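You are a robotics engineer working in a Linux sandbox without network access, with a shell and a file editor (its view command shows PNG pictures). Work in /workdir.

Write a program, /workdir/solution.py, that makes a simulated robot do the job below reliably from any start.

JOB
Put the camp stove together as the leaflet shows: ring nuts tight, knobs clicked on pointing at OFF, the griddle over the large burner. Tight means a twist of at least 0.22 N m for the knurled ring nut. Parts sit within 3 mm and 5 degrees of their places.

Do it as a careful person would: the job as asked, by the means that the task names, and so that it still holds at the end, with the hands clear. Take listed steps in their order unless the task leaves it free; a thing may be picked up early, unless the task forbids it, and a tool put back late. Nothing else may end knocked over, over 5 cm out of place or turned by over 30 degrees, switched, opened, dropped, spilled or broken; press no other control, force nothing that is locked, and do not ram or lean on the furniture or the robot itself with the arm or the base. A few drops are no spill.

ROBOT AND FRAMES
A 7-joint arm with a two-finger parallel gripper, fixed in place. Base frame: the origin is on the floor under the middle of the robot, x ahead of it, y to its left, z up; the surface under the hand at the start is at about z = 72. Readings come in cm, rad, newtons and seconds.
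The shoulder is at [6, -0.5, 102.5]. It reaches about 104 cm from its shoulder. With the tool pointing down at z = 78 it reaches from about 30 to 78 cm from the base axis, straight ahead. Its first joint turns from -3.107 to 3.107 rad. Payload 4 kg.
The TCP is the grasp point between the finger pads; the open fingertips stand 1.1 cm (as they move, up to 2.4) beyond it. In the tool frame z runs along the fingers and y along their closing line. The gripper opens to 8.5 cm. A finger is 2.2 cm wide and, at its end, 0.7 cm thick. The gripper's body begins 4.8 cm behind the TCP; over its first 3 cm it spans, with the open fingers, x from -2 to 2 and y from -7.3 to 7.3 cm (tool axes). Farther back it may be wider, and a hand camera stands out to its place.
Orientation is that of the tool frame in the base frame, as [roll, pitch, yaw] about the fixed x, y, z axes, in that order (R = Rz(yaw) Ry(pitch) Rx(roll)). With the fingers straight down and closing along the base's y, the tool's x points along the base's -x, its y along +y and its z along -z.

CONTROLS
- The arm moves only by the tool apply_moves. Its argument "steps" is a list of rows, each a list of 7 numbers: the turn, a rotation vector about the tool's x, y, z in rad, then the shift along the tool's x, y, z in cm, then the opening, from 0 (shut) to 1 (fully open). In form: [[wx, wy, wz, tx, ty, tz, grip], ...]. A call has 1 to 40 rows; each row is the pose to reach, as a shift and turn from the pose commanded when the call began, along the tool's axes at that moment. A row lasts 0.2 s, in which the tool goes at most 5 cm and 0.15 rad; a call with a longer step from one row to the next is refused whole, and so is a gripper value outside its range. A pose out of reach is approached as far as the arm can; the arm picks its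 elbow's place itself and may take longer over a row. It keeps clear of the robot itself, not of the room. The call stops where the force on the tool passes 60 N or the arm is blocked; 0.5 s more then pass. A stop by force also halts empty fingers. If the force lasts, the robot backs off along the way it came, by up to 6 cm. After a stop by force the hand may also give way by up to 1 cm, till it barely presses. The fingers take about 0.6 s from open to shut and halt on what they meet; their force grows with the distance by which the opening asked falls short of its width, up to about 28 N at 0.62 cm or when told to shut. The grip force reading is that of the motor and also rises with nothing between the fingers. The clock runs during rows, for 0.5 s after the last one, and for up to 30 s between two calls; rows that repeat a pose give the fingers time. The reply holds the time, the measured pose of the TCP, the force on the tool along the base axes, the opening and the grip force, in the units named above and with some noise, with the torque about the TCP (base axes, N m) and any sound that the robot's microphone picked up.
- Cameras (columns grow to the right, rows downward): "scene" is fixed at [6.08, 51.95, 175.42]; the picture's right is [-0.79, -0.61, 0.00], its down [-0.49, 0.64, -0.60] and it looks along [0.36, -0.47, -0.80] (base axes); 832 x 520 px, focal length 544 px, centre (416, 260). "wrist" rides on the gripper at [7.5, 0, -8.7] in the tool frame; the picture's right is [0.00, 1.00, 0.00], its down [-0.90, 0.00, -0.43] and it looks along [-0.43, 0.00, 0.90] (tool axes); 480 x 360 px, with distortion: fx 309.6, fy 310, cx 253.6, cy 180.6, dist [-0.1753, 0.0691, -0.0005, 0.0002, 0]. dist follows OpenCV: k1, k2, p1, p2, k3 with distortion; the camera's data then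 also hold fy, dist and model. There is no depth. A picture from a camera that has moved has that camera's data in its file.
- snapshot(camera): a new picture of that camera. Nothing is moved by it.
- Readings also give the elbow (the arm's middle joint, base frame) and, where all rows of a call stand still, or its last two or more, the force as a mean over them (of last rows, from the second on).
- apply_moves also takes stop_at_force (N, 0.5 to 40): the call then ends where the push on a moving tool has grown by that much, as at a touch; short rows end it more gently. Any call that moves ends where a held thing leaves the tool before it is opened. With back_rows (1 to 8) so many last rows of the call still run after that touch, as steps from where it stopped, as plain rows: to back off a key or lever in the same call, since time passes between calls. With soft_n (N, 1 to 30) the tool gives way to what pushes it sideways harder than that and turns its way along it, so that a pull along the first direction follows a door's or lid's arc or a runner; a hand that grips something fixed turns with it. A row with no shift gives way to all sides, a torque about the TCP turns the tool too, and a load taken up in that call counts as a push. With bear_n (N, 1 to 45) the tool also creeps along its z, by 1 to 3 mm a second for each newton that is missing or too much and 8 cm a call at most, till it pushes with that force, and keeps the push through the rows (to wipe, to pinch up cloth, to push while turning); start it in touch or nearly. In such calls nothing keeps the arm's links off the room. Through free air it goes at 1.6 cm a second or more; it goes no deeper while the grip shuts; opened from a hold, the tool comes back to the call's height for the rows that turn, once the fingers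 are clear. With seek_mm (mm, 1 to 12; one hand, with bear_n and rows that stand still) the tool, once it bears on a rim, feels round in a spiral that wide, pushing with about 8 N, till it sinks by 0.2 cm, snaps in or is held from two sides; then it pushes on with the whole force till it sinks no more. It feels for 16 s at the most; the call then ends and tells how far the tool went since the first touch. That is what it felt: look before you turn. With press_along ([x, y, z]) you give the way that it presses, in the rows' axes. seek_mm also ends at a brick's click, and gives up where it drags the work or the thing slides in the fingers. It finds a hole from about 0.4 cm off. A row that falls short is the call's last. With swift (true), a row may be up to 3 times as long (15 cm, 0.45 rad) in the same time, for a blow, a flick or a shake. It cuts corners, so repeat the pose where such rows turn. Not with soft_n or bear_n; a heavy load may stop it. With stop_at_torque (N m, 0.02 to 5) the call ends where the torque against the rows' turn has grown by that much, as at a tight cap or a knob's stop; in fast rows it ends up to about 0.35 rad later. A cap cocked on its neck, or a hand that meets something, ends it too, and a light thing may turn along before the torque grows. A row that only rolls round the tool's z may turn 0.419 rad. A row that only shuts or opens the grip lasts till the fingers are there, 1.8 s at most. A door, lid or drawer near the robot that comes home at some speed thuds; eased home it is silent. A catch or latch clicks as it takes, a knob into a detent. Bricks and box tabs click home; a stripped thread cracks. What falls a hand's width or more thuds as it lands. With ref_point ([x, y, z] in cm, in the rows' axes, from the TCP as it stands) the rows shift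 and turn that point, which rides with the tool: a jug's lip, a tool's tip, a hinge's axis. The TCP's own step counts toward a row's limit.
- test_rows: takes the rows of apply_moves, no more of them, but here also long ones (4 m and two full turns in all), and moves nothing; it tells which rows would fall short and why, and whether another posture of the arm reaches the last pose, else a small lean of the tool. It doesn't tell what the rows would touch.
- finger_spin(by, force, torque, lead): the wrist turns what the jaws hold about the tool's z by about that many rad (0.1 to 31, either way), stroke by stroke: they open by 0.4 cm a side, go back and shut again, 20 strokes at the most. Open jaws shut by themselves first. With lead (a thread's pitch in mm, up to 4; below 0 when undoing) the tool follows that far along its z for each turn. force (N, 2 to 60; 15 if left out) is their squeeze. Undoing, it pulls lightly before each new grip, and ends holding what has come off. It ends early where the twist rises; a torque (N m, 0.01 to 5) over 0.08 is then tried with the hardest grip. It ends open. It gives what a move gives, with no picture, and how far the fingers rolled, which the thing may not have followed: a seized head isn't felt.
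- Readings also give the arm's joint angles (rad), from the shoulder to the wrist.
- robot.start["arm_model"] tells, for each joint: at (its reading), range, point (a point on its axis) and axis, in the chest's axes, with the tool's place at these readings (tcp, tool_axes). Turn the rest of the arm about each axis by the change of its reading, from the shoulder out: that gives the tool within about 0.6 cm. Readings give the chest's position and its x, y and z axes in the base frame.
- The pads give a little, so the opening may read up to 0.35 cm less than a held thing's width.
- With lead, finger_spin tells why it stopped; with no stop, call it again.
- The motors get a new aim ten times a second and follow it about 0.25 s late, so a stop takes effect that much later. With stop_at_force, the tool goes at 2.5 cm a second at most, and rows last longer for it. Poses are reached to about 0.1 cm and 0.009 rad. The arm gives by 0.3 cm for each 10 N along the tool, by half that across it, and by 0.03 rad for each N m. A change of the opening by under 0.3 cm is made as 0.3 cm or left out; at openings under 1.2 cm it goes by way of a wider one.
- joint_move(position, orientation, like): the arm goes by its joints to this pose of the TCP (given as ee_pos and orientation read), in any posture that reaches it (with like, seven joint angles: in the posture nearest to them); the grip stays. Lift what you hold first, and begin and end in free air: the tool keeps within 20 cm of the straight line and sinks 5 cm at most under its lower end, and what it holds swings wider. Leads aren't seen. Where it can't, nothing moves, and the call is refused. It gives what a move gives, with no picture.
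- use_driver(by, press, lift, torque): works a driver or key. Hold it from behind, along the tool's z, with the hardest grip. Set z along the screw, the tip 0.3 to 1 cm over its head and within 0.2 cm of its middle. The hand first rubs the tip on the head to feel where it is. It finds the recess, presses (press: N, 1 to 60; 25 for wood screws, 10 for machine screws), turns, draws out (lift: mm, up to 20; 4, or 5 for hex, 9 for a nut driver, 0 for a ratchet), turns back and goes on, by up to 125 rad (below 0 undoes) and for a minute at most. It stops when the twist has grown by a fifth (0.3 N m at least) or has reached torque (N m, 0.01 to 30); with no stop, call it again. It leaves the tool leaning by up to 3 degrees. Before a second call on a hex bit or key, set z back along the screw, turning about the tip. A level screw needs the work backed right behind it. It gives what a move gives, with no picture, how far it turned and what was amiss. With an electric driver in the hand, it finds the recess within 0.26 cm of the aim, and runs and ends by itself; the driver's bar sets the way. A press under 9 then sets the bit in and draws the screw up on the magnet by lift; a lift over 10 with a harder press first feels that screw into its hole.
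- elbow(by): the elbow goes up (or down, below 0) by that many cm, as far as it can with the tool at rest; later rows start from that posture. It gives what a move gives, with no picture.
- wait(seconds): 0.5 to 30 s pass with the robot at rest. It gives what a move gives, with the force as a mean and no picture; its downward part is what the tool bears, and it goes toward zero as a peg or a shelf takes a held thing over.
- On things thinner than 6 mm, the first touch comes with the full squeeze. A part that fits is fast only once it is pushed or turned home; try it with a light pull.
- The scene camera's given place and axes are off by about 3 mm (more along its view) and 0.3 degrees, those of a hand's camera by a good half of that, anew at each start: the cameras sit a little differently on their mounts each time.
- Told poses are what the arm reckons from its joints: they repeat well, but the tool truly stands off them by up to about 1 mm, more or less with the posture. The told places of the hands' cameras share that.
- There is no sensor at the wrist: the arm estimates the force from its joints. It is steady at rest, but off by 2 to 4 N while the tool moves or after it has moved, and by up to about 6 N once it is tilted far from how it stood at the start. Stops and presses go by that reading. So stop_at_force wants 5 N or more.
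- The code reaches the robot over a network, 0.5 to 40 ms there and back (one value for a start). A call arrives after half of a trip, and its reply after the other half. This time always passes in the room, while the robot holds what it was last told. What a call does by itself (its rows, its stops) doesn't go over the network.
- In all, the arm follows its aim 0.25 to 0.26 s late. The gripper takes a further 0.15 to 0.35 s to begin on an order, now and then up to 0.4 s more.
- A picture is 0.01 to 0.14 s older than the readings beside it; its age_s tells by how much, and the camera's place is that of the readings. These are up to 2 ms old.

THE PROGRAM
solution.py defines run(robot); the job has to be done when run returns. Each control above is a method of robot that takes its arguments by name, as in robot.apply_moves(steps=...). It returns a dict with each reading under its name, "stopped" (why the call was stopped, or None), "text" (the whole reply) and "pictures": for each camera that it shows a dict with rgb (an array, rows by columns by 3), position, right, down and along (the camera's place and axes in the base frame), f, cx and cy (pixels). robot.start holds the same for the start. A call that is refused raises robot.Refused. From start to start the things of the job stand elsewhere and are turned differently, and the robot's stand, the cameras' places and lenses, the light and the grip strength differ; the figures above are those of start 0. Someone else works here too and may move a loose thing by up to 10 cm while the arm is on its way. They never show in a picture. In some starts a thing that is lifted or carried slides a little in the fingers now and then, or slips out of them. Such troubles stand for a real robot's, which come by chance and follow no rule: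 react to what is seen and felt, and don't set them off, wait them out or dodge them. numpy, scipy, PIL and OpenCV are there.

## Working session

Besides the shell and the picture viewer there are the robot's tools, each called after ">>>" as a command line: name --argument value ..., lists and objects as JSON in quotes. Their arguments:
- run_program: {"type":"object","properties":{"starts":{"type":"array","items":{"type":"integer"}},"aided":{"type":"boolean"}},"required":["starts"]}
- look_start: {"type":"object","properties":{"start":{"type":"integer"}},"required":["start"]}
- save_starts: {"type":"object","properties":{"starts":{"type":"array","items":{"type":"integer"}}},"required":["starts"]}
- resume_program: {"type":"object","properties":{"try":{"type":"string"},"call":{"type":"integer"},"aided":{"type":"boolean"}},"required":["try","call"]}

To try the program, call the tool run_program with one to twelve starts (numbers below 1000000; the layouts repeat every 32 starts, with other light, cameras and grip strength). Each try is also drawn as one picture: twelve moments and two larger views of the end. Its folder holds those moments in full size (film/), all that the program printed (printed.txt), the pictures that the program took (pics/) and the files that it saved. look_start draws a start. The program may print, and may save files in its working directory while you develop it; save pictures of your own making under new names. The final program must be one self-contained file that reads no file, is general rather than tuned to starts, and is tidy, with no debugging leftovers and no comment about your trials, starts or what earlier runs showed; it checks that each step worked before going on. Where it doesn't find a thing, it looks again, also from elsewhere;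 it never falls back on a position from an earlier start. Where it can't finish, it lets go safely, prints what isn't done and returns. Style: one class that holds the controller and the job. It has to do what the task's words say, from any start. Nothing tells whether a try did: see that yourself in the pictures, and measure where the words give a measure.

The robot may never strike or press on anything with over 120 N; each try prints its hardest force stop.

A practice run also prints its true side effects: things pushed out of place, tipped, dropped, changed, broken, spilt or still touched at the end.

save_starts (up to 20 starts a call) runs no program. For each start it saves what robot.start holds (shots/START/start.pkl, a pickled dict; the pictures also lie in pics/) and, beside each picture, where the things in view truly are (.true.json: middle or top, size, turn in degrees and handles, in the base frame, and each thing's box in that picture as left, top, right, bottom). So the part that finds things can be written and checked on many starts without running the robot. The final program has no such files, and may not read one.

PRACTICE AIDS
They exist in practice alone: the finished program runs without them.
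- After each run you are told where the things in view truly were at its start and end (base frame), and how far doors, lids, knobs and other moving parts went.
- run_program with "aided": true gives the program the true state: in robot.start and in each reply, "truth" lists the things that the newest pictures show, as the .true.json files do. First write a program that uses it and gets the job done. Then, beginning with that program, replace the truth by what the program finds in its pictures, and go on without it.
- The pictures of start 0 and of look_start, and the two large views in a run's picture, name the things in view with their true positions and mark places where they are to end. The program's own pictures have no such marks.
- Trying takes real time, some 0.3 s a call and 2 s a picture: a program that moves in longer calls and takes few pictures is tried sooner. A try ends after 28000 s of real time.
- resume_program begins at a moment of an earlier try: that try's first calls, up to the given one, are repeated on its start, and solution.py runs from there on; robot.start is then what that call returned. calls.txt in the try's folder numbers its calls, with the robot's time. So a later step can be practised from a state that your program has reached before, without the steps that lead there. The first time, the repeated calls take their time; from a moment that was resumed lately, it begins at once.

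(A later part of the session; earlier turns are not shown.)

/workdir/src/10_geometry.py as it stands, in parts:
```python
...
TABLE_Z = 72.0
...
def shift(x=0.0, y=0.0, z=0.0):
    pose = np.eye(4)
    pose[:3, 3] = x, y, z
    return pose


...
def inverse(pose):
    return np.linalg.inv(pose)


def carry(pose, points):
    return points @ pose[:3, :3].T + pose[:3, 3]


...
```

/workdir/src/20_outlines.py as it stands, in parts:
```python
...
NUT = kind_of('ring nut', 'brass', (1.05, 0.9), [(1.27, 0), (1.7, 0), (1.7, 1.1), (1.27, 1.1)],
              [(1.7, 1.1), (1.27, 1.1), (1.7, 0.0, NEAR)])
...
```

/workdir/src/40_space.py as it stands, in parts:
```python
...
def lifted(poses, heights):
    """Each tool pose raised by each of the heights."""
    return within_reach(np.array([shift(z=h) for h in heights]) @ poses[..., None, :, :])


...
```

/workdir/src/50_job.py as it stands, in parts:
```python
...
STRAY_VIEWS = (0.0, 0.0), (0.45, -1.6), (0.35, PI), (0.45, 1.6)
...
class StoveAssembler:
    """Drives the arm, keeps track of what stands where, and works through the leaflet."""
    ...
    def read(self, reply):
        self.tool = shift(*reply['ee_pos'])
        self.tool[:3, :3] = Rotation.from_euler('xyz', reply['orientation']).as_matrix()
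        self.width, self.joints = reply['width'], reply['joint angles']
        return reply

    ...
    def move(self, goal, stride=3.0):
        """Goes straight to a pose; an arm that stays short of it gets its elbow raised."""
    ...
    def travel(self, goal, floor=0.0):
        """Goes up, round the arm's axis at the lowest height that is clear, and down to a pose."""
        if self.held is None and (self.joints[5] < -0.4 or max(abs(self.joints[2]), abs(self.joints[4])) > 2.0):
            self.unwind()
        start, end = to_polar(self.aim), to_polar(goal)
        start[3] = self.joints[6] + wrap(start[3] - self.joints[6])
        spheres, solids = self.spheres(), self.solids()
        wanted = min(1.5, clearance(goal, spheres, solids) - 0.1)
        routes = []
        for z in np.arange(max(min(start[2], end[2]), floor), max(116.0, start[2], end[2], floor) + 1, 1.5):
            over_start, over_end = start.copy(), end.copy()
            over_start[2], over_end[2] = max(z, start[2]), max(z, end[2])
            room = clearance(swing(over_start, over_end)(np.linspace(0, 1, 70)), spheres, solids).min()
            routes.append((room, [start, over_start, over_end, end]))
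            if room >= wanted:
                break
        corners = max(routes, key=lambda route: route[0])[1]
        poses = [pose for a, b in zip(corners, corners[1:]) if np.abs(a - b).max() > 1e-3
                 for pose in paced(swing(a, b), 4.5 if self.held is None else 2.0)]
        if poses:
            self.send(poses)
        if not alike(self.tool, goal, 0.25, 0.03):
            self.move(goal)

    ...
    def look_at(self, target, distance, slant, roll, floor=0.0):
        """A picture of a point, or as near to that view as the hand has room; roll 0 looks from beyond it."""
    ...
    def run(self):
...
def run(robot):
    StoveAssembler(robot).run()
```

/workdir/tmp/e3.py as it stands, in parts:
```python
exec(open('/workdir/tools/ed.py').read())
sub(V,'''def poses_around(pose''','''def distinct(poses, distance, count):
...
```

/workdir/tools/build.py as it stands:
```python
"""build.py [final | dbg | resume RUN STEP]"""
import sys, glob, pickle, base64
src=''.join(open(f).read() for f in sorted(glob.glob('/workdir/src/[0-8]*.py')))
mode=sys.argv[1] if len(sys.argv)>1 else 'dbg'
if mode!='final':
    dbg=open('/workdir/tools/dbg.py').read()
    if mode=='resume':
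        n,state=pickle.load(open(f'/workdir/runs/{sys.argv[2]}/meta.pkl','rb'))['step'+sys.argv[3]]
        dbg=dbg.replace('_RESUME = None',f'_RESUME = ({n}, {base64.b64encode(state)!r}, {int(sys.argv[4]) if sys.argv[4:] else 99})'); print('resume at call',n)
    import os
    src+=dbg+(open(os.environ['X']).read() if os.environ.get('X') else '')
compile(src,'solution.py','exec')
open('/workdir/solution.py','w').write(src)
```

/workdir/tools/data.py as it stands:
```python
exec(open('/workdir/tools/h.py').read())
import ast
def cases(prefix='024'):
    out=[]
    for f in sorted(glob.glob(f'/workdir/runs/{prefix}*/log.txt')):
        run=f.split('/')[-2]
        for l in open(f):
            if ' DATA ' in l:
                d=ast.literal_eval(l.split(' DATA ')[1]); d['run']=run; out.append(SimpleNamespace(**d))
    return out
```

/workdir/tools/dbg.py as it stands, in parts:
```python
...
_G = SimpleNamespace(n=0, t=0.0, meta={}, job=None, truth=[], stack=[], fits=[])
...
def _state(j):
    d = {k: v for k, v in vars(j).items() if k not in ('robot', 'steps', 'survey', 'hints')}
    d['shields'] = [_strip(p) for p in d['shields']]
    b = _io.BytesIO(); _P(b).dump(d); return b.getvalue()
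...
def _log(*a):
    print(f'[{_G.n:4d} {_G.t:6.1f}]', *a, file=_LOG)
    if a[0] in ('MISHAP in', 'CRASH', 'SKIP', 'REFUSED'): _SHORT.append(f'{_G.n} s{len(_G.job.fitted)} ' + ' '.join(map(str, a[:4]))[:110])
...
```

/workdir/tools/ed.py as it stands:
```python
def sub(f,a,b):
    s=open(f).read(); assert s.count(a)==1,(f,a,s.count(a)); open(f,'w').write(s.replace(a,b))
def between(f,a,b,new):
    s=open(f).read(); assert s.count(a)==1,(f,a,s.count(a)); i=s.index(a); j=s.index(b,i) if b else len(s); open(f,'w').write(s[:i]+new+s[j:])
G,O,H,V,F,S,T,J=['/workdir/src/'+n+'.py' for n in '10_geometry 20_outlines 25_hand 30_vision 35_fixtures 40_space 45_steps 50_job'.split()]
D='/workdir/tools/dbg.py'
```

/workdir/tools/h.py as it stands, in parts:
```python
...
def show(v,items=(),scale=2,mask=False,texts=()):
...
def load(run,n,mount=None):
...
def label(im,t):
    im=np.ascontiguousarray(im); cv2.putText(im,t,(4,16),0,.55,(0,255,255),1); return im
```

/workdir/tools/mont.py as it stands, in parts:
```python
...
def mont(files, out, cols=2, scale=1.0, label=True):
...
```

View /workdir/tmp/a.png

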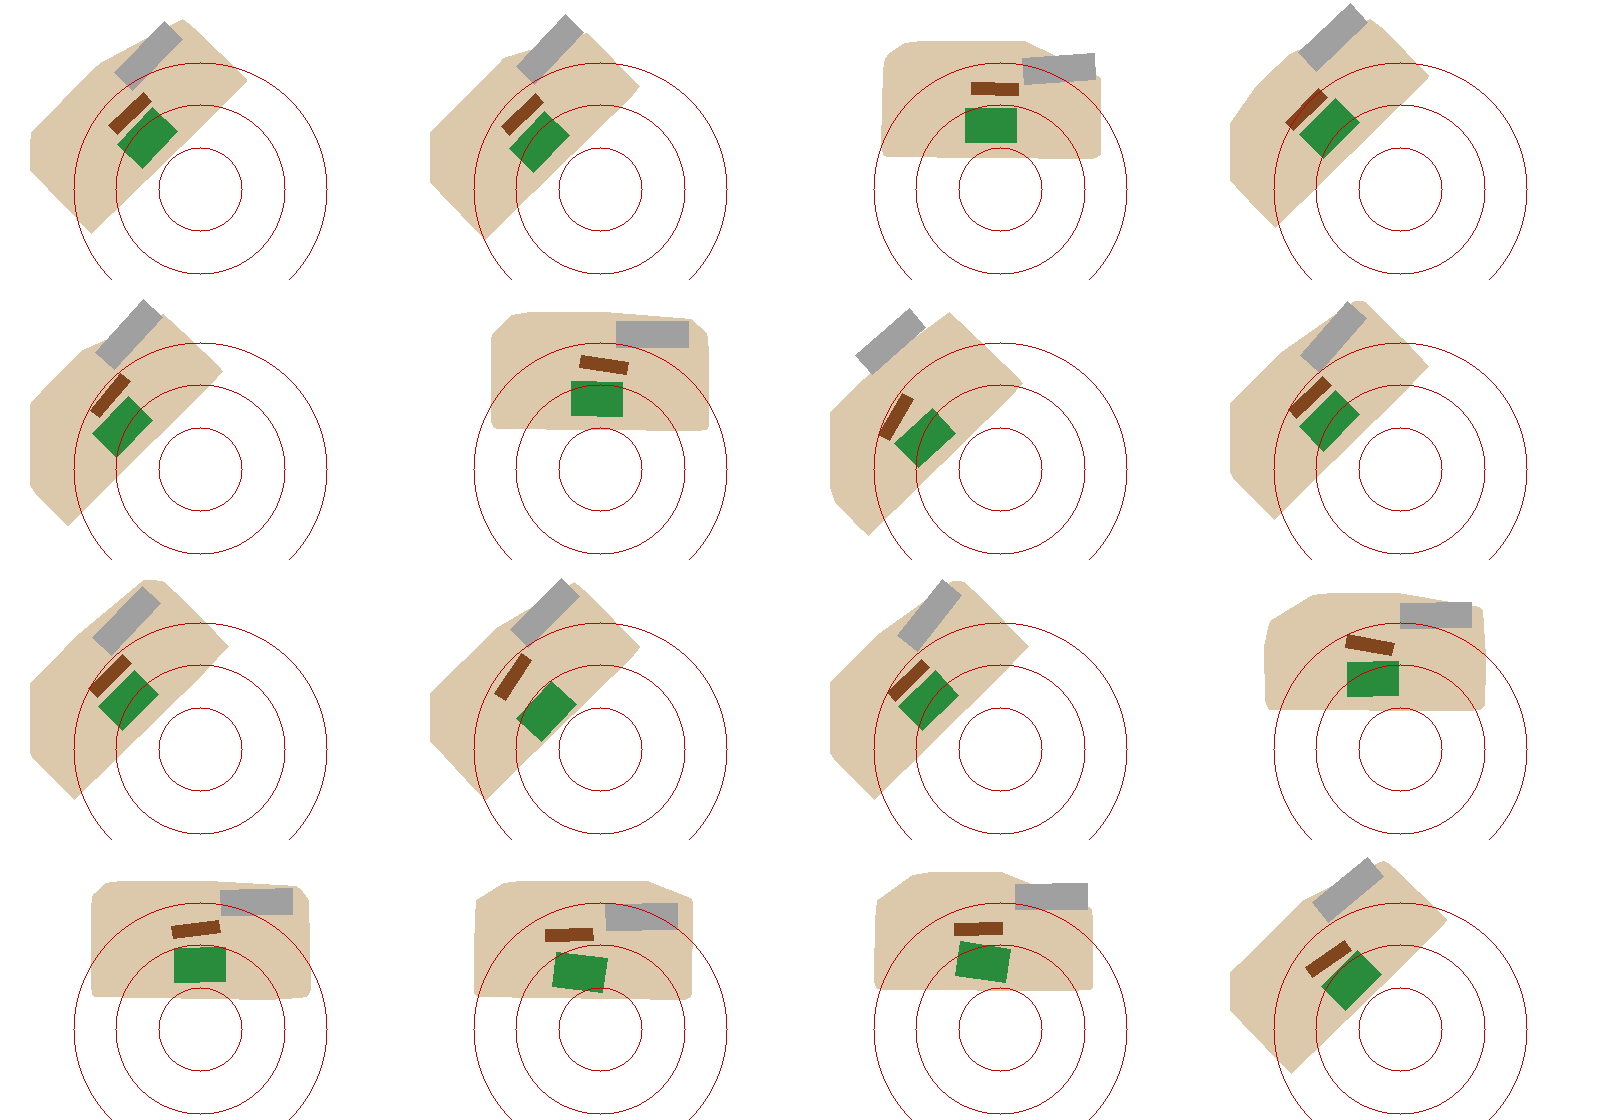

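```bash
cd /workdir; cat > tmp/e.py <<'EOF'
exec(open('/workdir/tools/ed.py').read())
sub(J,"""        if self.held is None and (self.joints[5] < -0.4 or max(abs(self.joints[2]), abs(self.joints[4])) > 2.0):
""","""        twisted = self.joints[5] < -0.4 or self.joints[3] > 2.5 or max(abs(self.joints[2]), abs(self.joints[4])) > 2.0
        if twisted and self.held is None:
""")
EOF
python3 tmp/e.py; cat > tools/x_shield.py <<'EOF'
_TIMES = [1.6,1.9,2.1,3.0,3.3,3.4,3.6,3.9,4.1,4.4,4.5,4.7,5.2,6.1,6.4,6.9,7.0,7.8,8.1,8.8,10.5,12.0]
_G.when = None
_send0 = StoveAssembler.send
def _send1(self, poses, **k):
    if _G.when is not None and self.held is not None and self.held.kind.family == 'shield':
        n = max(1, round((_G.when - (_G.t - _G.grip[0])) / 0.2))
        if n <= len(poses) and n < 39:
            _G.when = None
            moves = inverse(self.aim) @ np.array([*poses[:n + 1], poses[min(n, len(poses) - 1)]])
            rows = np.c_[Rotation.from_matrix(moves[:, :3, :3]).as_rotvec(), moves[:, :3, 3], np.zeros(len(moves))]
            rows[max(n - 2, 0):, 6] = 0.15
            self.read(self.robot.apply_moves(steps=rows.tolist())); self.aim = self.tool; self.opening = 1.3
            _log('LET GO', self.held.kind.name, self.tool[:3, 3], 'after %.1f' % (_G.t - _G.grip[0]))
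            raise _Fell()
    return _send0(self, poses, **k)
class _Fell(Exception): pass
StoveAssembler.send = _send1
_orig = StoveAssembler.fit_part
def _fp4(self, step):
    rng = np.random.default_rng(int(abs(self.stove[0, 3]) * 10) + len(self.fitted)); kind = step.kind
    if kind.family != 'shield': return _orig(self, step)
    _G.when = rng.choice(_TIMES)
    try: return _orig(self, step)
    except _Fell:
        place = (self.tool @ self.held.pose)[:3, 3]; self.held = None; self.opening = 8.5
        self.move(lifted(self.aim, [3.0])[0])
        _G.meta[f'fell{len(self.fitted)}'] = (_G.n, _state(self)); ns = []; ts = []
        for slant, roll in STRAY_VIEWS:
            self.look_at(np.r_[place[:2], TABLE_Z + 4], 38.0, slant, roll, 100.0); ns.append(_G.n)
            ts = max(ts, [(t['centre'], t['tilt'], t['yaw']) for t in _G.truth if t['name'] == kind.name], key=len)
        _log('DATA', repr(dict(kind=kind.name, step=len(self.fitted), place=place.round(1).tolist(), views=ns, truth=ts)))
        self.fitted.append(SimpleNamespace(kind=NUT, pose=self.stove @ shift(z=-4)))
StoveAssembler.fit_part = _fp4
_SKIP = True
EOF
X=tools/x_shield.py python3 tools/build.py dbg
```

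```text
(no output)
```

>>> run_program --starts '[1,3,5,6,7,9,10,11,14,16]' --aided true

```text
start 1: the program ran to its end; ended at 1082 s after 434 calls; force stops 0; side effects: none; picture: runs/026_start1/film.png
truly, at the start (base frame, cm): camp stove body middle [36.8, 31.3, 75.9], turned -44.0 degrees; drip bowl middle [53.6, 57.2, 72.7], turned -67.0 degrees; large burner cup middle [49.1, 1.5, 73.2], turned 30.0 degrees; large flame ring middle [59.0, -4.1, 72.7], turned -106.0 degrees; large burner top middle [1.2, 67.2, 72.6], turned 31.0 degrees; pan support middle [35.1, 60.5, 75.3], turned -122.0 degrees; drip bowl middle [71.8, 19.4, 72.7], turned 123.0 degrees; small burner cup middle [68.3, 30.1, 73.2], turned 168.0 degrees; small flame ring middle [67.5, 9.0, 72.7], turned -30.0 degrees; small burner top middle [61.4, 23.6, 72.6], turned -107.0 degrees; pan support middle [24.1, 73.5, 75.3], turned 8.0 degrees; short wind shield middle [44.2, 45.0, 78.0], turned -46.0 degrees; short wind shield middle [54.4, 34.2, 78.0], turned -46.0 degrees; long wind shield middle [52.4, 42.5, 78.0], turned -46.0 degrees; pitta griddle middle [15.0, 42.7, 73.8], turned -42.0 degrees; knurled ring nut middle [53.8, 7.9, 72.5], turned -129.0 degrees
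truly, at the end (base frame, cm): camp stove body middle [36.8, 31.3, 75.9], turned -44.0 degrees; drip bowl middle [42.6, 27.0, 77.7], turned -96.0 degrees; pan support middle [42.7, 27.0, 80.3], turned -134.0 degrees; drip bowl middle [32.4, 37.0, 77.7], turned 154.0 degrees; small burner cup middle [42.8, 27.1, 79.8], turned 174.0 degrees; small flame ring middle [42.7, 27.0, 81.2], turned 1.0 degrees; small burner top middle [42.7, 27.0, 82.0], turned -92.0 degrees; pan support middle [32.4, 37.1, 80.3], turned -44.0 degrees; short wind shield middle [23.9, 45.3, 74.7], turned 46.0 degrees; short wind shield middle [71.1, 24.8, 72.1], turned 130.0 degrees; long wind shield middle [42.6, 37.4, 82.0], turned -44.0 degrees; pitta griddle middle [32.3, 37.1, 84.7], turned -43.0 degrees; control knob middle [28.3, 28.1, 78.4], turned -43.0 degrees; knurled ring nut middle [42.7, 27.0, 77.8], turned 135.0 degrees; control knob middle [34.0, 22.6, 78.4], turned -43.0 degrees; slotted shield stand middle [50.9, 41.0, 73.4], turned -46.0 degrees
337 s15 MISHAP in pick/plan : there is no way to take the short wind shield
339 s15 MISHAP in pick/plan : there is no way to take the short wind shield
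351 s15 MISHAP in pick : the fingers did not close on the short wind shield
fitted 18, 3 notes

start 3: the program ran to its end; ended at 1020 s after 401 calls; force stops 0; side effects: none; picture: runs/026_start3/film.png
truly, at the start (base frame, cm): camp stove body middle [44.6, 5.0, 75.9], turned -90.0 degrees; drip bowl middle [60.0, -18.3, 72.7], turned -74.0 degrees; large burner cup middle [33.8, -38.1, 73.2], turned 125.0 degrees; large flame ring middle [41.4, -26.4, 72.7], turned -92.0 degrees; large burner top middle [32.8, 30.7, 72.6], turned 122.0 degrees; pan support middle [65.7, 27.1, 75.3], turned 131.0 degrees; drip bowl middle [60.6, -33.9, 72.7], turned 9.0 degrees; small burner cup middle [51.1, -38.0, 73.2], turned 167.0 degrees; small flame ring middle [50.6, -30.7, 72.7], turned 149.0 degrees; small burner top middle [31.1, -25.7, 72.6], turned -10.0 degrees; pan support middle [48.8, 50.4, 75.3], turned 7.0 degrees; short wind shield middle [63.1, 10.4, 78.0], turned -91.0 degrees; short wind shield middle [62.9, -4.4, 78.0], turned -91.0 degrees; long wind shield middle [67.2, 2.9, 78.0], turned -91.0 degrees; pitta griddle middle [44.6, 28.4, 73.8], turned -88.0 degrees; knurled ring nut middle [41.4, -15.3, 72.5], turned 28.0 degrees
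truly, at the end (base frame, cm): camp stove body middle [44.6, 5.1, 75.9], turned -90.0 degrees; drip bowl middle [45.6, 12.3, 77.7], turned -59.0 degrees; pan support middle [45.7, -2.2, 80.3], turned 90.0 degrees; drip bowl middle [45.7, -2.1, 77.7], turned 38.0 degrees; small burner cup middle [45.6, -2.1, 79.8], turned -148.0 degrees; small flame ring middle [45.6, -2.1, 81.2], turned 180.0 degrees; small burner top middle [45.6, -2.1, 82.0], turned 25.0 degrees; pan support middle [45.6, 12.2, 80.3], turned 0.0 degrees; short wind shield middle [58.3, 10.9, 74.7], turned -91.0 degrees; short wind shield middle [46.0, -8.9, 82.0], turned 0.0 degrees; long wind shield middle [58.5, 3.9, 74.7], turned -92.0 degrees; pitta griddle middle [45.6, 12.2, 84.7], turned -90.0 degrees; knurled ring nut middle [45.6, -2.1, 77.8], turned 57.0 degrees; control knob middle [36.4, 9.0, 78.4], turned -90.0 degrees; knurled ring nut middle [45.6, 12.3, 77.8], turned -85.0 degrees; control knob middle [36.4, 1.0, 78.4], turned -90.0 degrees
fitted 18, 0 notes

start 5: the program ran to its end; ended at 1023 s after 409 calls; force stops 0; side effects: none; picture: runs/026_start5/film.png
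truly, at the start (base frame, cm): camp stove body middle [31.5, 45.7, 75.9], turned -45.0 degrees; drip bowl middle [68.6, 12.0, 72.7], turned -18.0 degrees; large burner cup middle [44.5, 17.5, 73.2], turned -36.0 degrees; large flame ring middle [51.2, 22.5, 72.7], turned 145.0 degrees; large burner top middle [7.6, 50.5, 72.6], turned 140.0 degrees; pan support middle [35.4, 75.7, 75.3], turned -72.0 degrees; drip bowl middle [66.5, 35.3, 72.7], turned -66.0 degrees; small burner cup middle [31.3, 24.8, 73.2], turned 27.0 degrees; small flame ring middle [45.0, 29.5, 72.7], turned 165.0 degrees; small burner top middle [52.1, 12.7, 72.6], turned 13.0 degrees; pan support middle [20.0, 85.0, 75.3], turned 26.0 degrees; short wind shield middle [42.5, 55.2, 78.0], turned -40.0 degrees; short wind shield middle [53.9, 45.7, 78.0], turned -40.0 degrees; long wind shield middle [50.9, 53.7, 78.0], turned -40.0 degrees; pitta griddle middle [11.9, 62.5, 73.8], turned -46.0 degrees; knurled ring nut middle [38.7, 21.6, 72.5], turned 86.0 degrees
truly, at the end (base frame, cm): camp stove body middle [31.5, 45.7, 75.9], turned -45.0 degrees; drip bowl middle [27.1, 51.5, 77.7], turned -20.0 degrees; large burner cup middle [27.1, 51.4, 79.8], turned 27.0 degrees; pan support middle [27.2, 51.4, 80.3], turned -45.0 degrees; drip bowl middle [37.3, 41.4, 77.7], turned -112.0 degrees; small burner cup middle [37.4, 41.3, 79.8], turned 41.0 degrees; small flame ring middle [37.4, 41.4, 81.2], turned -151.0 degrees; small burner top middle [37.5, 41.4, 82.0], turned 57.0 degrees; pan support middle [37.4, 41.4, 80.3], turned -45.0 degrees; short wind shield middle [42.8, 55.5, 78.0], turned -40.0 degrees; short wind shield middle [52.3, 44.2, 74.0], turned -41.0 degrees; long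 wind shield middle [37.3, 51.5, 82.0], turned -45.0 degrees; pitta griddle middle [27.2, 51.5, 84.7], turned -45.0 degrees; knurled ring nut middle [37.3, 41.3, 77.8], turned 117.0 degrees; control knob middle [22.9, 42.7, 78.4], turned -45.0 degrees; knurled ring nut middle [27.1, 51.5, 77.8], turned -82.0 degrees
fitted 18, 0 notes

start 6: the program ran to its end; ended at 1109 s after 452 calls; force stops 0; side effects: none; picture: runs/026_start6/film.png
truly, at the start (base frame, cm): camp stove body middle [48.2, 1.8, 75.9], turned -91.0 degrees; drip bowl middle [65.5, -24.4, 72.7], turned -115.0 degrees; large burner cup middle [53.1, -27.3, 73.2], turned -173.0 degrees; large flame ring middle [41.0, -32.6, 72.7], turned 118.0 degrees; large burner top middle [37.9, 40.5, 72.6], turned -137.0 degrees; pan support middle [71.3, 22.9, 75.3], turned -141.0 degrees; drip bowl middle [63.1, -44.9, 72.7], turned 9.0 degrees; small burner cup middle [36.4, -18.6, 73.2], turned -29.0 degrees; small flame ring middle [53.2, -37.5, 72.7], turned -110.0 degrees; small burner top middle [45.9, -20.7, 72.6], turned 118.0 degrees; pan support middle [60.7, 45.5, 75.3], turned 22.0 degrees; short wind shield middle [66.7, 5.3, 78.0], turned -98.0 degrees; short wind shield middle [64.7, -9.4, 78.0], turned -98.0 degrees; long wind shield middle [69.9, -2.6, 78.0], turned -98.0 degrees; pitta griddle middle [51.7, 28.0, 73.8], turned -95.0 degrees; knurled ring nut middle [38.4, -25.0, 72.5], turned 161.0 degrees
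truly, at the end (base frame, cm): camp stove body middle [48.2, 1.7, 75.9], turned -91.0 degrees; drip bowl middle [49.3, 8.8, 77.7], turned -86.0 degrees; pan support middle [49.4, 8.9, 80.3], turned -91.0 degrees; drip bowl middle [49.0, -5.5, 77.7], turned 52.0 degrees; small burner cup middle [49.0, -5.5, 79.8], turned 3.0 degrees; small flame ring middle [48.9, -5.6, 81.2], turned -81.0 degrees; small burner top middle [49.0, -5.6, 82.0], turned 135.0 degrees; pan support middle [49.1, -5.5, 80.3], turned -1.0 degrees; short wind shield middle [49.8, 15.9, 82.0], turned -1.0 degrees; short wind shield middle [49.3, -12.3, 82.0], turned -1.0 degrees; long wind shield middle [56.6, 1.6, 82.0], turned -91.0 degrees; pitta griddle middle [49.4, 9.0, 84.7], turned -91.0 degrees; knurled ring nut middle [49.0, -5.5, 77.8], turned -176.0 degrees; control knob middle [40.0, 5.9, 78.4], turned -91.0 degrees; knurled ring nut middle [49.3, 8.9, 77.8], turned -72.0 degrees; control knob middle [39.9, -2.1, 78.4], turned -91.0 degrees
45 s0 MISHAP in pick/confirm : the drip bowl is not where it was
281 s11 MISHAP in put_on : a move was stopped: stopped in row 20: the held thing left the tool; the commanded pose is 
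fitted 18, 2 notes

start 7: the program ran to its end; ended at 1150 s after 461 calls; force stops 0; side effects: none; picture: runs/026_start7/film.png
truly, at the start (base frame, cm): camp stove body middle [24.9, 44.5, 75.9], turned -47.0 degrees; drip bowl middle [57.8, 40.9, 72.7], turned -140.0 degrees; large burner cup middle [11.7, 33.0, 73.2], turned -160.0 degrees; large flame ring middle [43.2, 14.1, 72.7], turned 157.0 degrees; large burner top middle [26.8, 82.0, 72.6], turned -110.0 degrees; pan support middle [14.5, 71.1, 75.3], turned -52.0 degrees; drip bowl middle [67.3, 18.7, 72.7], turned 78.0 degrees; small burner cup middle [46.7, 43.4, 73.2], turned 51.0 degrees; small flame ring middle [52.4, 17.3, 72.7], turned -97.0 degrees; small burner top middle [29.3, 18.6, 72.6], turned -38.0 degrees; pan support middle [-3.7, 79.9, 75.3], turned -111.0 degrees; short wind shield middle [29.6, 62.7, 78.0], turned -30.0 degrees; short wind shield middle [42.4, 55.3, 78.0], turned -30.0 degrees; long wind shield middle [38.1, 62.6, 78.0], turned -30.0 degrees; pitta griddle middle [4.4, 57.5, 73.8], turned -32.0 degrees; knurled ring nut middle [33.6, 23.9, 72.5], turned -80.0 degrees
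truly, at the end (base frame, cm): camp stove body middle [24.9, 44.5, 75.9], turned -47.0 degrees; drip bowl middle [20.7, 50.5, 77.7], turned -153.0 degrees; pan support middle [20.8, 50.5, 80.3], turned -46.0 degrees; drip bowl middle [30.5, 40.0, 77.7], turned 122.0 degrees; small burner cup middle [30.5, 39.9, 79.8], turned 63.0 degrees; small flame ring middle [30.5, 39.9, 81.2], turned -54.0 degrees; small burner top middle [30.5, 39.9, 82.0], turned -24.0 degrees; pan support middle [30.4, 40.0, 80.3], turned 133.0 degrees; short wind shield middle [29.7, 62.9, 78.0], turned -32.0 degrees; short wind shield middle [35.6, 35.1, 82.0], turned 43.0 degrees; long wind shield middle [35.2, 50.3, 75.9], turned -46.0 degrees; pitta griddle middle [20.7, 50.4, 84.7], turned -47.0 degrees; knurled ring nut middle [30.5, 39.9, 77.8], turned -52.0 degrees; control knob middle [16.2, 41.8, 78.4], turned -47.0 degrees; knurled ring nut middle [20.7, 50.4, 77.8], turned 84.0 degrees; control knob middle [21.6, 36.0, 78.4], turned -47.0 degrees
267 s11 MISHAP in put_on : a move was stopped: stopped in row 32: the held thing left the tool; the commanded pose is 
fitted 18, 1 notes

start 9: the program ran to its end; ended at 1046 s after 401 calls; force stops 0; side effects: none; picture: runs/026_start9/film.png
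truly, at the start (base frame, cm): camp stove body middle [35.3, 42.2, 75.9], turned -45.0 degrees; drip bowl middle [73.7, 27.2, 72.7], turned 150.0 degrees; large burner cup middle [46.7, 24.5, 73.2], turned 67.0 degrees; large flame ring middle [46.4, 6.0, 72.7], turned -13.0 degrees; large burner top middle [10.8, 41.8, 72.6], turned -80.0 degrees; pan support middle [48.6, 71.3, 75.3], turned 48.0 degrees; drip bowl middle [74.7, 4.0, 72.7], turned -78.0 degrees; small burner cup middle [24.6, 28.5, 73.2], turned -101.0 degrees; small flame ring middle [65.2, 35.6, 72.7], turned -9.0 degrees; small burner top middle [55.5, 16.7, 72.6], turned 52.0 degrees; pan support middle [29.9, 76.2, 75.3], turned 42.0 degrees; short wind shield middle [42.7, 56.7, 78.0], turned -45.0 degrees; short wind shield middle [53.1, 46.2, 78.0], turned -45.0 degrees; long wind shield middle [50.9, 54.4, 78.0], turned -45.0 degrees; pitta griddle middle [14.8, 61.5, 73.8], turned -25.0 degrees; knurled ring nut middle [38.4, 17.8, 72.5], turned 109.0 degrees
truly, at the end (base frame, cm): camp stove body middle [35.3, 42.2, 75.9], turned -45.0 degrees; drip bowl middle [30.9, 48.0, 77.7], turned 180.0 degrees; large burner cup middle [30.9, 47.9, 79.8], turned 127.0 degrees; pan support middle [41.1, 37.9, 80.3], turned -45.0 degrees; drip bowl middle [41.1, 37.9, 77.7], turned -33.0 degrees; small burner cup middle [41.2, 37.8, 79.8], turned -102.0 degrees; small flame ring middle [41.2, 37.8, 81.2], turned 6.0 degrees; small burner top middle [41.2, 37.9, 82.0], turned 81.0 degrees; pan support middle [30.9, 48.0, 80.3], turned 45.0 degrees; short wind shield middle [43.8, 53.1, 74.5], turned -135.0 degrees; short wind shield middle [53.0, 46.1, 78.0], turned -46.0 degrees; long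 wind shield middle [51.1, 54.4, 78.0], turned -46.0 degrees; pitta griddle middle [31.0, 47.9, 84.7], turned -45.0 degrees; knurled ring nut middle [41.1, 37.8, 77.8], turned 141.0 degrees; control knob middle [26.7, 39.2, 78.4], turned -45.0 degrees; knurled ring nut middle [30.9, 48.0, 77.8], turned 19.0 degrees
fitted 18, 0 notes

start 10: the program ran to its end; ended at 1039 s after 411 calls; force stops 0; side effects: none; picture: runs/026_start10/film.png
truly, at the start (base frame, cm): camp stove body middle [28.2, 31.2, 75.9], turned 137.0 degrees; drip bowl middle [60.9, 31.1, 72.7], turned -24.0 degrees; large burner cup middle [44.9, 18.2, 73.2], turned 5.0 degrees; large flame ring middle [48.7, 1.4, 72.7], turned 114.0 degrees; large burner top middle [5.0, 44.9, 72.6], turned -25.0 degrees; pan support middle [28.3, 61.3, 75.3], turned -44.0 degrees; drip bowl middle [77.1, 22.3, 72.7], turned -42.0 degrees; small burner cup middle [77.9, 8.3, 73.2], turned -16.0 degrees; small flame ring middle [58.7, 19.0, 72.7], turned -99.0 degrees; small burner top middle [67.1, 14.5, 72.6], turned -86.0 degrees; pan support middle [15.8, 71.3, 75.3], turned -28.0 degrees; short wind shield middle [41.7, 53.5, 78.0], turned -33.0 degrees; short wind shield middle [54.1, 45.4, 78.0], turned -33.0 degrees; long wind shield middle [50.2, 53.0, 78.0], turned -33.0 degrees; pitta griddle middle [13.5, 53.5, 73.8], turned -48.0 degrees; knurled ring nut middle [41.0, 9.1, 72.5], turned 113.0 degrees
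truly, at the end (base frame, cm): camp stove body middle [28.2, 31.2, 75.9], turned 137.0 degrees; drip bowl middle [32.7, 25.6, 77.7], turned -84.0 degrees; pan support middle [22.3, 35.4, 80.3], turned -42.0 degrees; drip bowl middle [22.2, 35.4, 77.7], turned 20.0 degrees; small burner cup middle [22.1, 35.4, 79.8], turned 48.0 degrees; small flame ring middle [22.1, 35.4, 81.2], turned -60.0 degrees; small burner top middle [22.1, 35.4, 82.0], turned -38.0 degrees; pan support middle [32.8, 25.6, 80.3], turned -43.0 degrees; short wind shield middle [37.7, 20.6, 82.0], turned 47.0 degrees; short wind shield middle [53.4, 45.7, 78.0], turned -32.0 degrees; long wind shield middle [49.1, 50.0, 77.8], turned -29.0 degrees; pitta griddle middle [32.9, 25.7, 84.7], turned -42.0 degrees; knurled ring nut middle [22.2, 35.3, 77.8], turned 156.0 degrees; control knob middle [30.8, 39.9, 78.4], turned 137.0 degrees; knurled ring nut middle [32.8, 25.6, 77.8], turned -14.0 degrees; control knob middle [36.7, 34.5, 78.4], turned 137.0 degrees
185 s7 MISHAP in pick/confirm : the small flame ring is not where it was
fitted 18, 1 notes

start 11: the program ran to its end; ended at 1077 s after 436 calls; force stops 0; side effects: none; picture: runs/026_start11/film.png
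truly, at the start (base frame, cm): camp stove body middle [35.1, 42.1, 75.9], turned -45.0 degrees; drip bowl middle [59.1, 60.2, 72.7], turned 165.0 degrees; large burner cup middle [63.1, 40.9, 73.2], turned 130.0 degrees; large flame ring middle [52.6, 6.7, 72.7], turned 145.0 degrees; large burner top middle [3.4, 65.7, 72.6], turned 21.0 degrees; pan support middle [22.7, 64.8, 75.3], turned -41.0 degrees; drip bowl middle [75.3, 13.0, 72.7], turned -78.0 degrees; small burner cup middle [35.5, 21.7, 73.2], turned 138.0 degrees; small flame ring middle [55.1, 35.1, 72.7], turned 29.0 degrees; small burner top middle [45.6, 21.2, 72.6], turned 154.0 degrees; pan support middle [29.9, 82.2, 75.3], turned 43.0 degrees; short wind shield middle [40.1, 57.6, 78.0], turned -45.0 degrees; short wind shield middle [50.5, 47.1, 78.0], turned -45.0 degrees; long wind shield middle [48.3, 55.4, 78.0], turned -45.0 degrees; pitta griddle middle [11.5, 55.5, 73.8], turned -136.0 degrees; knurled ring nut middle [48.0, 14.0, 72.5], turned 92.0 degrees
truly, at the end (base frame, cm): camp stove body middle [35.1, 42.2, 75.9], turned -45.0 degrees; drip bowl middle [40.9, 37.8, 77.7], turned 144.0 degrees; pan support middle [40.9, 37.8, 80.3], turned -45.0 degrees; drip bowl middle [30.7, 48.0, 77.7], turned -40.0 degrees; small burner cup middle [40.9, 37.8, 79.8], turned 153.0 degrees; small flame ring middle [41.0, 37.8, 81.2], turned 59.0 degrees; small burner top middle [41.1, 37.9, 82.0], turned -177.0 degrees; pan support middle [30.7, 48.1, 80.3], turned -45.0 degrees; short wind shield middle [26.4, 52.9, 82.0], turned 45.0 degrees; short wind shield middle [51.1, 47.1, 78.0], turned -45.0 degrees; long wind shield middle [40.9, 47.9, 82.0], turned -45.0 degrees; pitta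 griddle middle [30.7, 48.0, 84.7], turned -45.0 degrees; knurled ring nut middle [40.9, 37.8, 77.8], turned 122.0 degrees; control knob middle [26.5, 39.2, 78.4], turned -46.0 degrees; control knob middle [32.1, 33.5, 78.4], turned -42.0 degrees; slotted shield stand middle [47.3, 54.3, 73.4], turned -45.0 degrees
1 s0 REFUSED joint_move it found no way there; nothing moved
50 s0 MISHAP in put_on : a move was stopped: stopped in row 11: the held thing left the tool; the commanded pose is 
fitted 18, 2 notes

start 14: the program ran to its end; ended at 1173 s after 473 calls; force stops 0; side effects: none; picture: runs/026_start14/film.png
truly, at the start (base frame, cm): camp stove body middle [40.1, 11.9, 75.9], turned -97.0 degrees; drip bowl middle [58.5, -12.7, 72.7], turned -95.0 degrees; large burner cup middle [34.1, -12.3, 73.2], turned 122.0 degrees; large flame ring middle [38.7, -33.5, 72.7], turned 74.0 degrees; large burner top middle [63.5, 56.7, 72.6], turned 13.0 degrees; pan support middle [77.9, 40.4, 75.3], turned 61.0 degrees; drip bowl middle [58.5, -25.0, 72.7], turned -90.0 degrees; small burner cup middle [31.4, -32.7, 73.2], turned -89.0 degrees; small flame ring middle [36.4, -26.2, 72.7], turned 93.0 degrees; small burner top middle [59.7, -33.2, 72.6], turned 7.0 degrees; pan support middle [41.9, 52.5, 75.3], turned -88.0 degrees; short wind shield middle [59.6, 25.7, 78.0], turned -88.0 degrees; short wind shield middle [60.2, 10.9, 78.0], turned -88.0 degrees; long wind shield middle [64.1, 18.5, 78.0], turned -88.0 degrees; pitta griddle middle [50.3, 37.9, 73.8], turned -179.0 degrees; knurled ring nut middle [41.6, -11.2, 72.5], turned 43.0 degrees
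truly, at the end (base frame, cm): camp stove body middle [40.1, 11.9, 75.9], turned -97.0 degrees; drip bowl middle [42.0, 18.8, 77.7], turned -58.0 degrees; large burner cup middle [42.1, 19.0, 79.8], turned 180.0 degrees; pan support middle [42.1, 18.9, 80.3], turned -7.0 degrees; drip bowl middle [40.3, 4.6, 77.7], turned -83.0 degrees; small burner cup middle [40.3, 4.6, 79.8], turned -21.0 degrees; small flame ring middle [40.3, 4.7, 81.2], turned 145.0 degrees; small burner top middle [40.3, 4.7, 82.0], turned 14.0 degrees; pan support middle [40.2, 4.7, 80.3], turned -97.0 degrees; short wind shield middle [54.7, 26.2, 74.9], turned -89.0 degrees; short wind shield middle [39.7, -2.2, 82.0], turned -7.0 degrees; long wind shield middle [59.0, 18.9, 75.2], turned -89.0 degrees; pitta griddle middle [42.0, 19.0, 84.7], turned -97.0 degrees; knurled ring nut middle [40.2, 4.6, 77.8], turned 64.0 degrees; control knob middle [31.5, 8.9, 78.4], turned -98.0 degrees; knurled ring nut middle [42.0, 18.9, 77.8], turned -42.0 degrees
53 s0 MISHAP in put_on : a move was stopped: stopped in row 5: the held thing left the tool; the commanded pose is n
198 s6 MISHAP in pick/confirm : the large flame ring is not where it was
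258 s8 MISHAP in put_on : a move was stopped: stopped in row 5: the held thing left the tool; the commanded pose is n
fitted 18, 3 notes

start 16: the program ran to its end; ended at 1217 s after 482 calls; force stops 0; side effects: stove back is still touched; picture: runs/026_start16/film.png
truly, at the start (base frame, cm): camp stove body middle [34.7, 28.0, 75.9], turned 135.0 degrees; drip bowl middle [66.2, 23.6, 72.7], turned -51.0 degrees; large burner cup middle [63.3, -6.4, 73.2], turned 123.0 degrees; large flame ring middle [49.9, 2.6, 72.7], turned 93.0 degrees; large burner top middle [5.3, 44.0, 72.6], turned 106.0 degrees; pan support middle [35.5, 64.7, 75.3], turned 165.0 degrees; drip bowl middle [78.1, 14.7, 72.7], turned -130.0 degrees; small burner cup middle [58.9, 50.3, 73.2], turned -151.0 degrees; small flame ring middle [67.4, 10.2, 72.7], turned 93.0 degrees; small burner top middle [84.1, 7.7, 72.6], turned -44.0 degrees; pan support middle [19.1, 74.4, 75.3], turned -138.0 degrees; short wind shield middle [41.8, 46.8, 78.0], turned -54.0 degrees; short wind shield middle [50.4, 34.7, 78.0], turned -54.0 degrees; long wind shield middle [49.6, 43.2, 78.0], turned -54.0 degrees; pitta griddle middle [18.0, 48.4, 73.8], turned -36.0 degrees; knurled ring nut middle [45.1, 8.2, 72.5], turned 131.0 degrees
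truly, at the end (base frame, cm): camp stove body middle [34.7, 28.0, 75.9], turned 135.0 degrees; drip bowl middle [39.0, 22.3, 77.7], turned -37.0 degrees; large burner cup middle [39.1, 22.2, 79.8], turned 162.0 degrees; pan support middle [28.8, 32.4, 80.3], turned 135.0 degrees; drip bowl middle [28.9, 32.5, 77.7], turned -70.0 degrees; small burner cup middle [28.9, 32.4, 79.8], turned -136.0 degrees; small flame ring middle [29.0, 32.4, 81.2], turned 114.0 degrees; small burner top middle [29.0, 32.5, 82.0], turned 5.0 degrees; pan support middle [39.0, 22.3, 80.3], turned 135.0 degrees; short wind shield middle [41.8, 46.8, 78.0], turned -55.0 degrees; short wind shield middle [50.2, 34.6, 78.0], turned -55.0 degrees; long wind shield middle [20.1, 18.8, 73.5], turned -54.0 degrees; pitta griddle middle [39.0, 22.2, 84.7], turned -45.0 degrees; knurled ring nut middle [28.9, 32.4, 77.8], turned -167.0 degrees; control knob middle [43.3, 31.0, 78.4], turned 136.0 degrees; knurled ring nut middle [39.0, 22.2, 77.8], turned -94.0 degrees
194 s7 MISHAP in pick : a move was stopped: stopped in row 5: the held thing left the tool; the commanded pose is now
278 s10 MISHAP in put_on : a move was stopped: stopped in row 7: the held thing left the tool; the commanded pose is n
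305 s10 MISHAP in put_on : a move was stopped: stopped in row 7: the held thing left the tool; the commanded pose is n
fitted 18, 3 notes
```

```bash
cd /workdir; cat > tools/t18.py <<'EOF'
exec(open('/workdir/tools/data.py').read())
C=cases('026'); ims=[]
for i,c in enumerate(C):
    V=[load(c.run,n) for n in c.views]; j=V[0].job
    t=min(c.truth,key=lambda t:(abs(t[0][2]-78)<.1 or abs(t[0][2]-82)<.1)*9+math.dist(t[0][:2],c.place[:2]),default=None)
    c.t=t
    if t:
        p=np.array(t[0]); k='rack' if abs(p[2]-78)<.15 and t[1]<8 else 'seat' if abs(p[2]-82)<.1 and t[1]<6 else ''
        print(i,c.run[4:],c.kind[:5],'from z%.0f'%c.place[2],'tilt',t[1],'z',p[2],'stove',carry(inverse(j.stove),p)[:2].round(),'rack',carry(inverse(j.rack),p)[:2].round(),k)
        if not k: ims.append(label(show(V[0],[],1),f'{i} t{t[1]}'))
    else: print(i,c.run,c.kind,'no truth'); ims.append(label(show(V[0],[],1),f'{i}'))
if __name__=='__main__': mont(ims,'/workdir/tmp/a.png',4,0.85)
EOF
python3 tools/t18.py; grep -n "STEP 15" -A14 runs/026_start1/log.txt | cut -c1-210 | head -40; grep -i "tighten\|spin" runs/026_start11/log.txt | head -0; grep "STEP 13" -A16 runs/026_start11/log.txt | cut -c1-170
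```

```text
0 start1 short from z88 tilt 121 z 74.7 stove [-19.   2.] rack [-22. -16.] 
1 start1 short from z85 tilt 90 z 72.1 stove [29. 20.] rack [26.  3.] 
2 start1 long  from z78 tilt 2 z 82.0 stove [-0.  9.] rack [-3. -8.] seat
3 start10 short from z88 tilt 3 z 82.0 stove [-14.   2.] rack [  7. -32.] seat
4 start10 short from z78 tilt 0 z 78.0 stove [ -9. -27.] rack [ 7. -2.] rack
5 start10 long  from z88 tilt 18 z 77.8 stove [ -3. -27.] rack [ 1. -1.] 
6 start11 short from z82 tilt 3 z 82.0 stove [-14.   2.] rack [-14. -15.] seat
7 start11 short from z78 tilt 2 z 78.0 stove [ 8. 15.] rack [ 8. -2.] rack
8 start11 long  from z82 tilt 0 z 82.0 stove [0. 9.] rack [ 0. -9.] seat
9 start14 short from z80 tilt 47 z 75.5 stove [-16.  12.] rack [-8. -8.] 
10 start14 short from z80 tilt 0 z 82.0 stove [14.  2.] rack [ 20. -23.] seat
11 start14 long  from z81 tilt 84 z 75.2 stove [-9. 18.] rack [-1. -3.] 
12 start16 short from z78 tilt 0 z 78.0 stove [  8. -18.] rack [-7. -2.] rack
13 start16 short from z76 tilt 2 z 78.0 stove [ -6. -15.] rack [ 8. -3.] rack
14 start16 long  from z88 tilt 98 z 73.5 stove [ 4. 17.] rack [  3. -36.] 
15 start3 short from z85 tilt 53 z 75.1 stove [-6. 13.] rack [-8. -8.] 
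16 start3 short from z82 tilt 0 z 82.0 stove [14.  2.] rack [ 12. -19.] seat
17 start3 long  from z83 tilt 59 z 74.7 stove [ 1. 15.] rack [-1. -7.] 
18 start5 short from z88 tilt 4 z 78.0 stove [ 1. 15.] rack [-8. -2.] rack
19 start5 short from z85 tilt 72 z 75.7 stove [15. 15.] rack [ 7. -4.] 
20 start5 long  from z80 tilt 0 z 82.0 stove [-0.  9.] rack [-9. -9.] seat
21 start6 short from z77 tilt 2 z 82.0 stove [-14.   2.] rack [-16. -20.] seat
22 start6 short from z77 tilt 0 z 82.0 stove [14.  2.] rack [ 12. -17.] seat
23 start6 long  from z82 tilt 2 z 82.0 stove [-0.  9.] rack [ -3. -12.] seat
24 start7 short from z84 tilt 3 z 78.0 stove [-10.  17.] rack [-7. -2.] rack
25 start7 short from z78 tilt 3 z 82.0 stove [14.  2.] rack [ 12. -23.] seat
26 start7 long  from z85 tilt 41 z 75.9 stove [ 3. 12.] rack [  4. -10.] 
27 start9 short from z87 tilt 90 z 74.5 stove [-2. 14.] rack [-4. -4.] 
28 start9 short from z78 tilt 2 z 78.0 stove [10. 16.] rack [ 7. -2.] rack
29 start9 long  from z76 tilt 3 z 78.0 stove [ 3. 20.] rack [-0.  2.] rack
183:[ 333  880.4] STEP 15 short wind shield
184-[ 337  891.3]   shield r49 az53 roll-2.33 lean[13. -3.] m0.45 s0.81 [-0.01 -0.05  0.  ] [-0.  -0.   0.3] [ 1.79 -0.85  0.  ] [0.  0.  0.3] TRUE d[ 5.11  4.36 -0.  ] tilt 2 yaw -46.0/-46
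185-[ 337  891.3] MISHAP in pick/plan : there is no way to take the short wind shield | []
186-[ 337  891.3]    last None F [0.7, -0.8, -0.4] T [0.19, 0.18, 0.37] w 1.99 miss [0.06 0.03 0.04] [-0.1  0.1  0.2] q [1.339, 0.49, 0.438, 1.67, -0.014, 0.902, -2.365]
187-[ 339  895.9]   confirm m0.52 s0.87 [-0.03  0.09 -0.01] [0.  0.  0.1] TRUE d[5.07 4.28 0.01] tilt 2 yaw -46.0/-46
188-[ 339  895.9] MISHAP in pick/plan : there is no way to take the short wind shield | []
189-[ 339  895.9]    last None F [1.3, 0.8, -1.7] T [-0.02, 0.12, 0.48] w 1.99 miss [-0.01  0.04 -0.01] [-0.2 -0.2 -0. ] q [0.679, 0.356, -0.267, 2.014, 0.305, 0.354, -0.284]
190-[ 344  910.0]   shield r48 az51 roll-2.29 lean[13. -3.] m0.49 s0.75 [ 0.05  0.08 -0.  ] [ 0.1 -0.  -0.1] [ 2.05 -0.32 -0.  ] [ 0.   0.  -0.1] TRUE d[3.88 5.99 0.01] tilt 2 yaw -46.0/-46
191-[ 344  910.0]   plan r53 az49 roll-1.66 lean[-4. -0.] room 0.48 cpu 0.1
192-[ 346  912.1]   confirm m0.50 s0.82 [ 0.01  0.04 -0.  ] [ 0.   0.  -0.1] TRUE d[3.85 5.97 0.01] tilt 2 yaw -46.0/-46
193-[ 346  912.1]   plan r53 az49 roll-1.66 lean[-4. -0.] room 0.51 cpu 0.1
194-[ 348  914.5]   confirm m0.46 s0.83 [ 0.   -0.01 -0.01] [ 0.   0.  -0.2] TRUE d[3.85 5.98 0.02] tilt 2 yaw -46.0/-47
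195-[ 351  918.5] MISHAP in pick : the fingers did not close on the short wind shield | ['m0.50 s0.82 [ 0.01  0.07 -0.  ] [ 0.4  0.  -0.1]', 'm0.46 s0.83 [ 0.    0.   -0.01] [ 0.2 -0.  -0.2]']
196-[ 351  918.5]    last None F [1.1, 0.7, -2.0] T [-0.08, 0.02, 0.37] w 0.0 miss [-0.   -0.02  0.02] [ 0.   0.2 -0.1] q [0.873, 0.77, 0.052, 1.424, -0.045, 1.021, -1.621]
197-[ 356  934.9]   shield r48 az48 roll-2.26 lean[12. -3.] m0.31 s0.74 [-0.07  0.01  0.  ] [0.  0.  0.2] [-0.  0.  0.] [ 0.  0. -0.] TRUE d[3.85 5.98 0.02] tilt 2 yaw -46.0/-47
[ 325  880.5] STEP 13 knob
[ 325  880.5]   plan r52 az95 roll2.30 lean[-0.  0.] room 3.13 cpu 0.4
[ 327  887.4]   confirm m0.89 s1.00 [-0.04  0.06  0.  ] [ 0.   0.  -1.1] 
[ 327  887.4]   plan r52 az95 roll2.28 lean[-0. -0.] room 3.11 cpu 0.2
[ 329  890.0]   confirm m0.90 s1.00 [-0.    0.01  0.  ] [0.  0.  0.1] 
[ 334  896.2]   picked w 3.0 [0.85, 0.87] vs plan [-0.1  -0.01  0.03] [ 0.1  0.3 -0. ] free [-0.03  0.04 -0.1 ] [-0.3 -0.2  0. ]
[ 336  903.2]   hold SLID m0.27 | m0.61 | m0.80 [ 0.18  0.02 -0.29] [-3.5 -3.2  7.5] w 2.93 
[ 336  903.2]   follow r42 az54 roll-0.93 lean[ 0. -0.] m0.72 s0.41 [-0.01  0.04 -0.  ] [0.  0.  0.1] | m0.98 s1.00 [0.01 0.02 0.  ] [ 0.  0. -0.]
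[ 338  904.7]   hold  m0.60 | m0.60 | m0.82 [0. 0. 0.] [-0.  -0.   1.1] w 2.93 
[ 340  908.7]   press 6.0 gap 0.10 xy [-0.03 -0.  ] stopped [-0.1, 1.1, 0.6]
[ 341  908.7]   hold  m0.61 | m0.61 | m0.87 [0. 0. 0.] [-0.  -0.   0.5] w 2.93 
[ 342  911.2] HEARD snap put_on/snap_on/press_down
[ 342  911.2]   press 28.0 gap -0.33 xy [0. 0.] no stop [-4.4, -3.4, 21.2]
[ 345  915.4] STEP 14 griddle
[ 345  915.4]   plan r59 az88 roll-0.76 lean[-0. -0.] room 5.00 cpu 0.0
[ 347  919.1]   confirm m0.74 s0.96 [-0.02 -0.04  0.  ] [ 0.   0.  -0.3] TRUE d[-0.01 -0.06  0.  ] tilt 0 yaw -136.0/-46
[ 347  919.1]   plan r59 az88 roll-0.77 lean[-0. -0.] room 5.00 cpu 0.0
```

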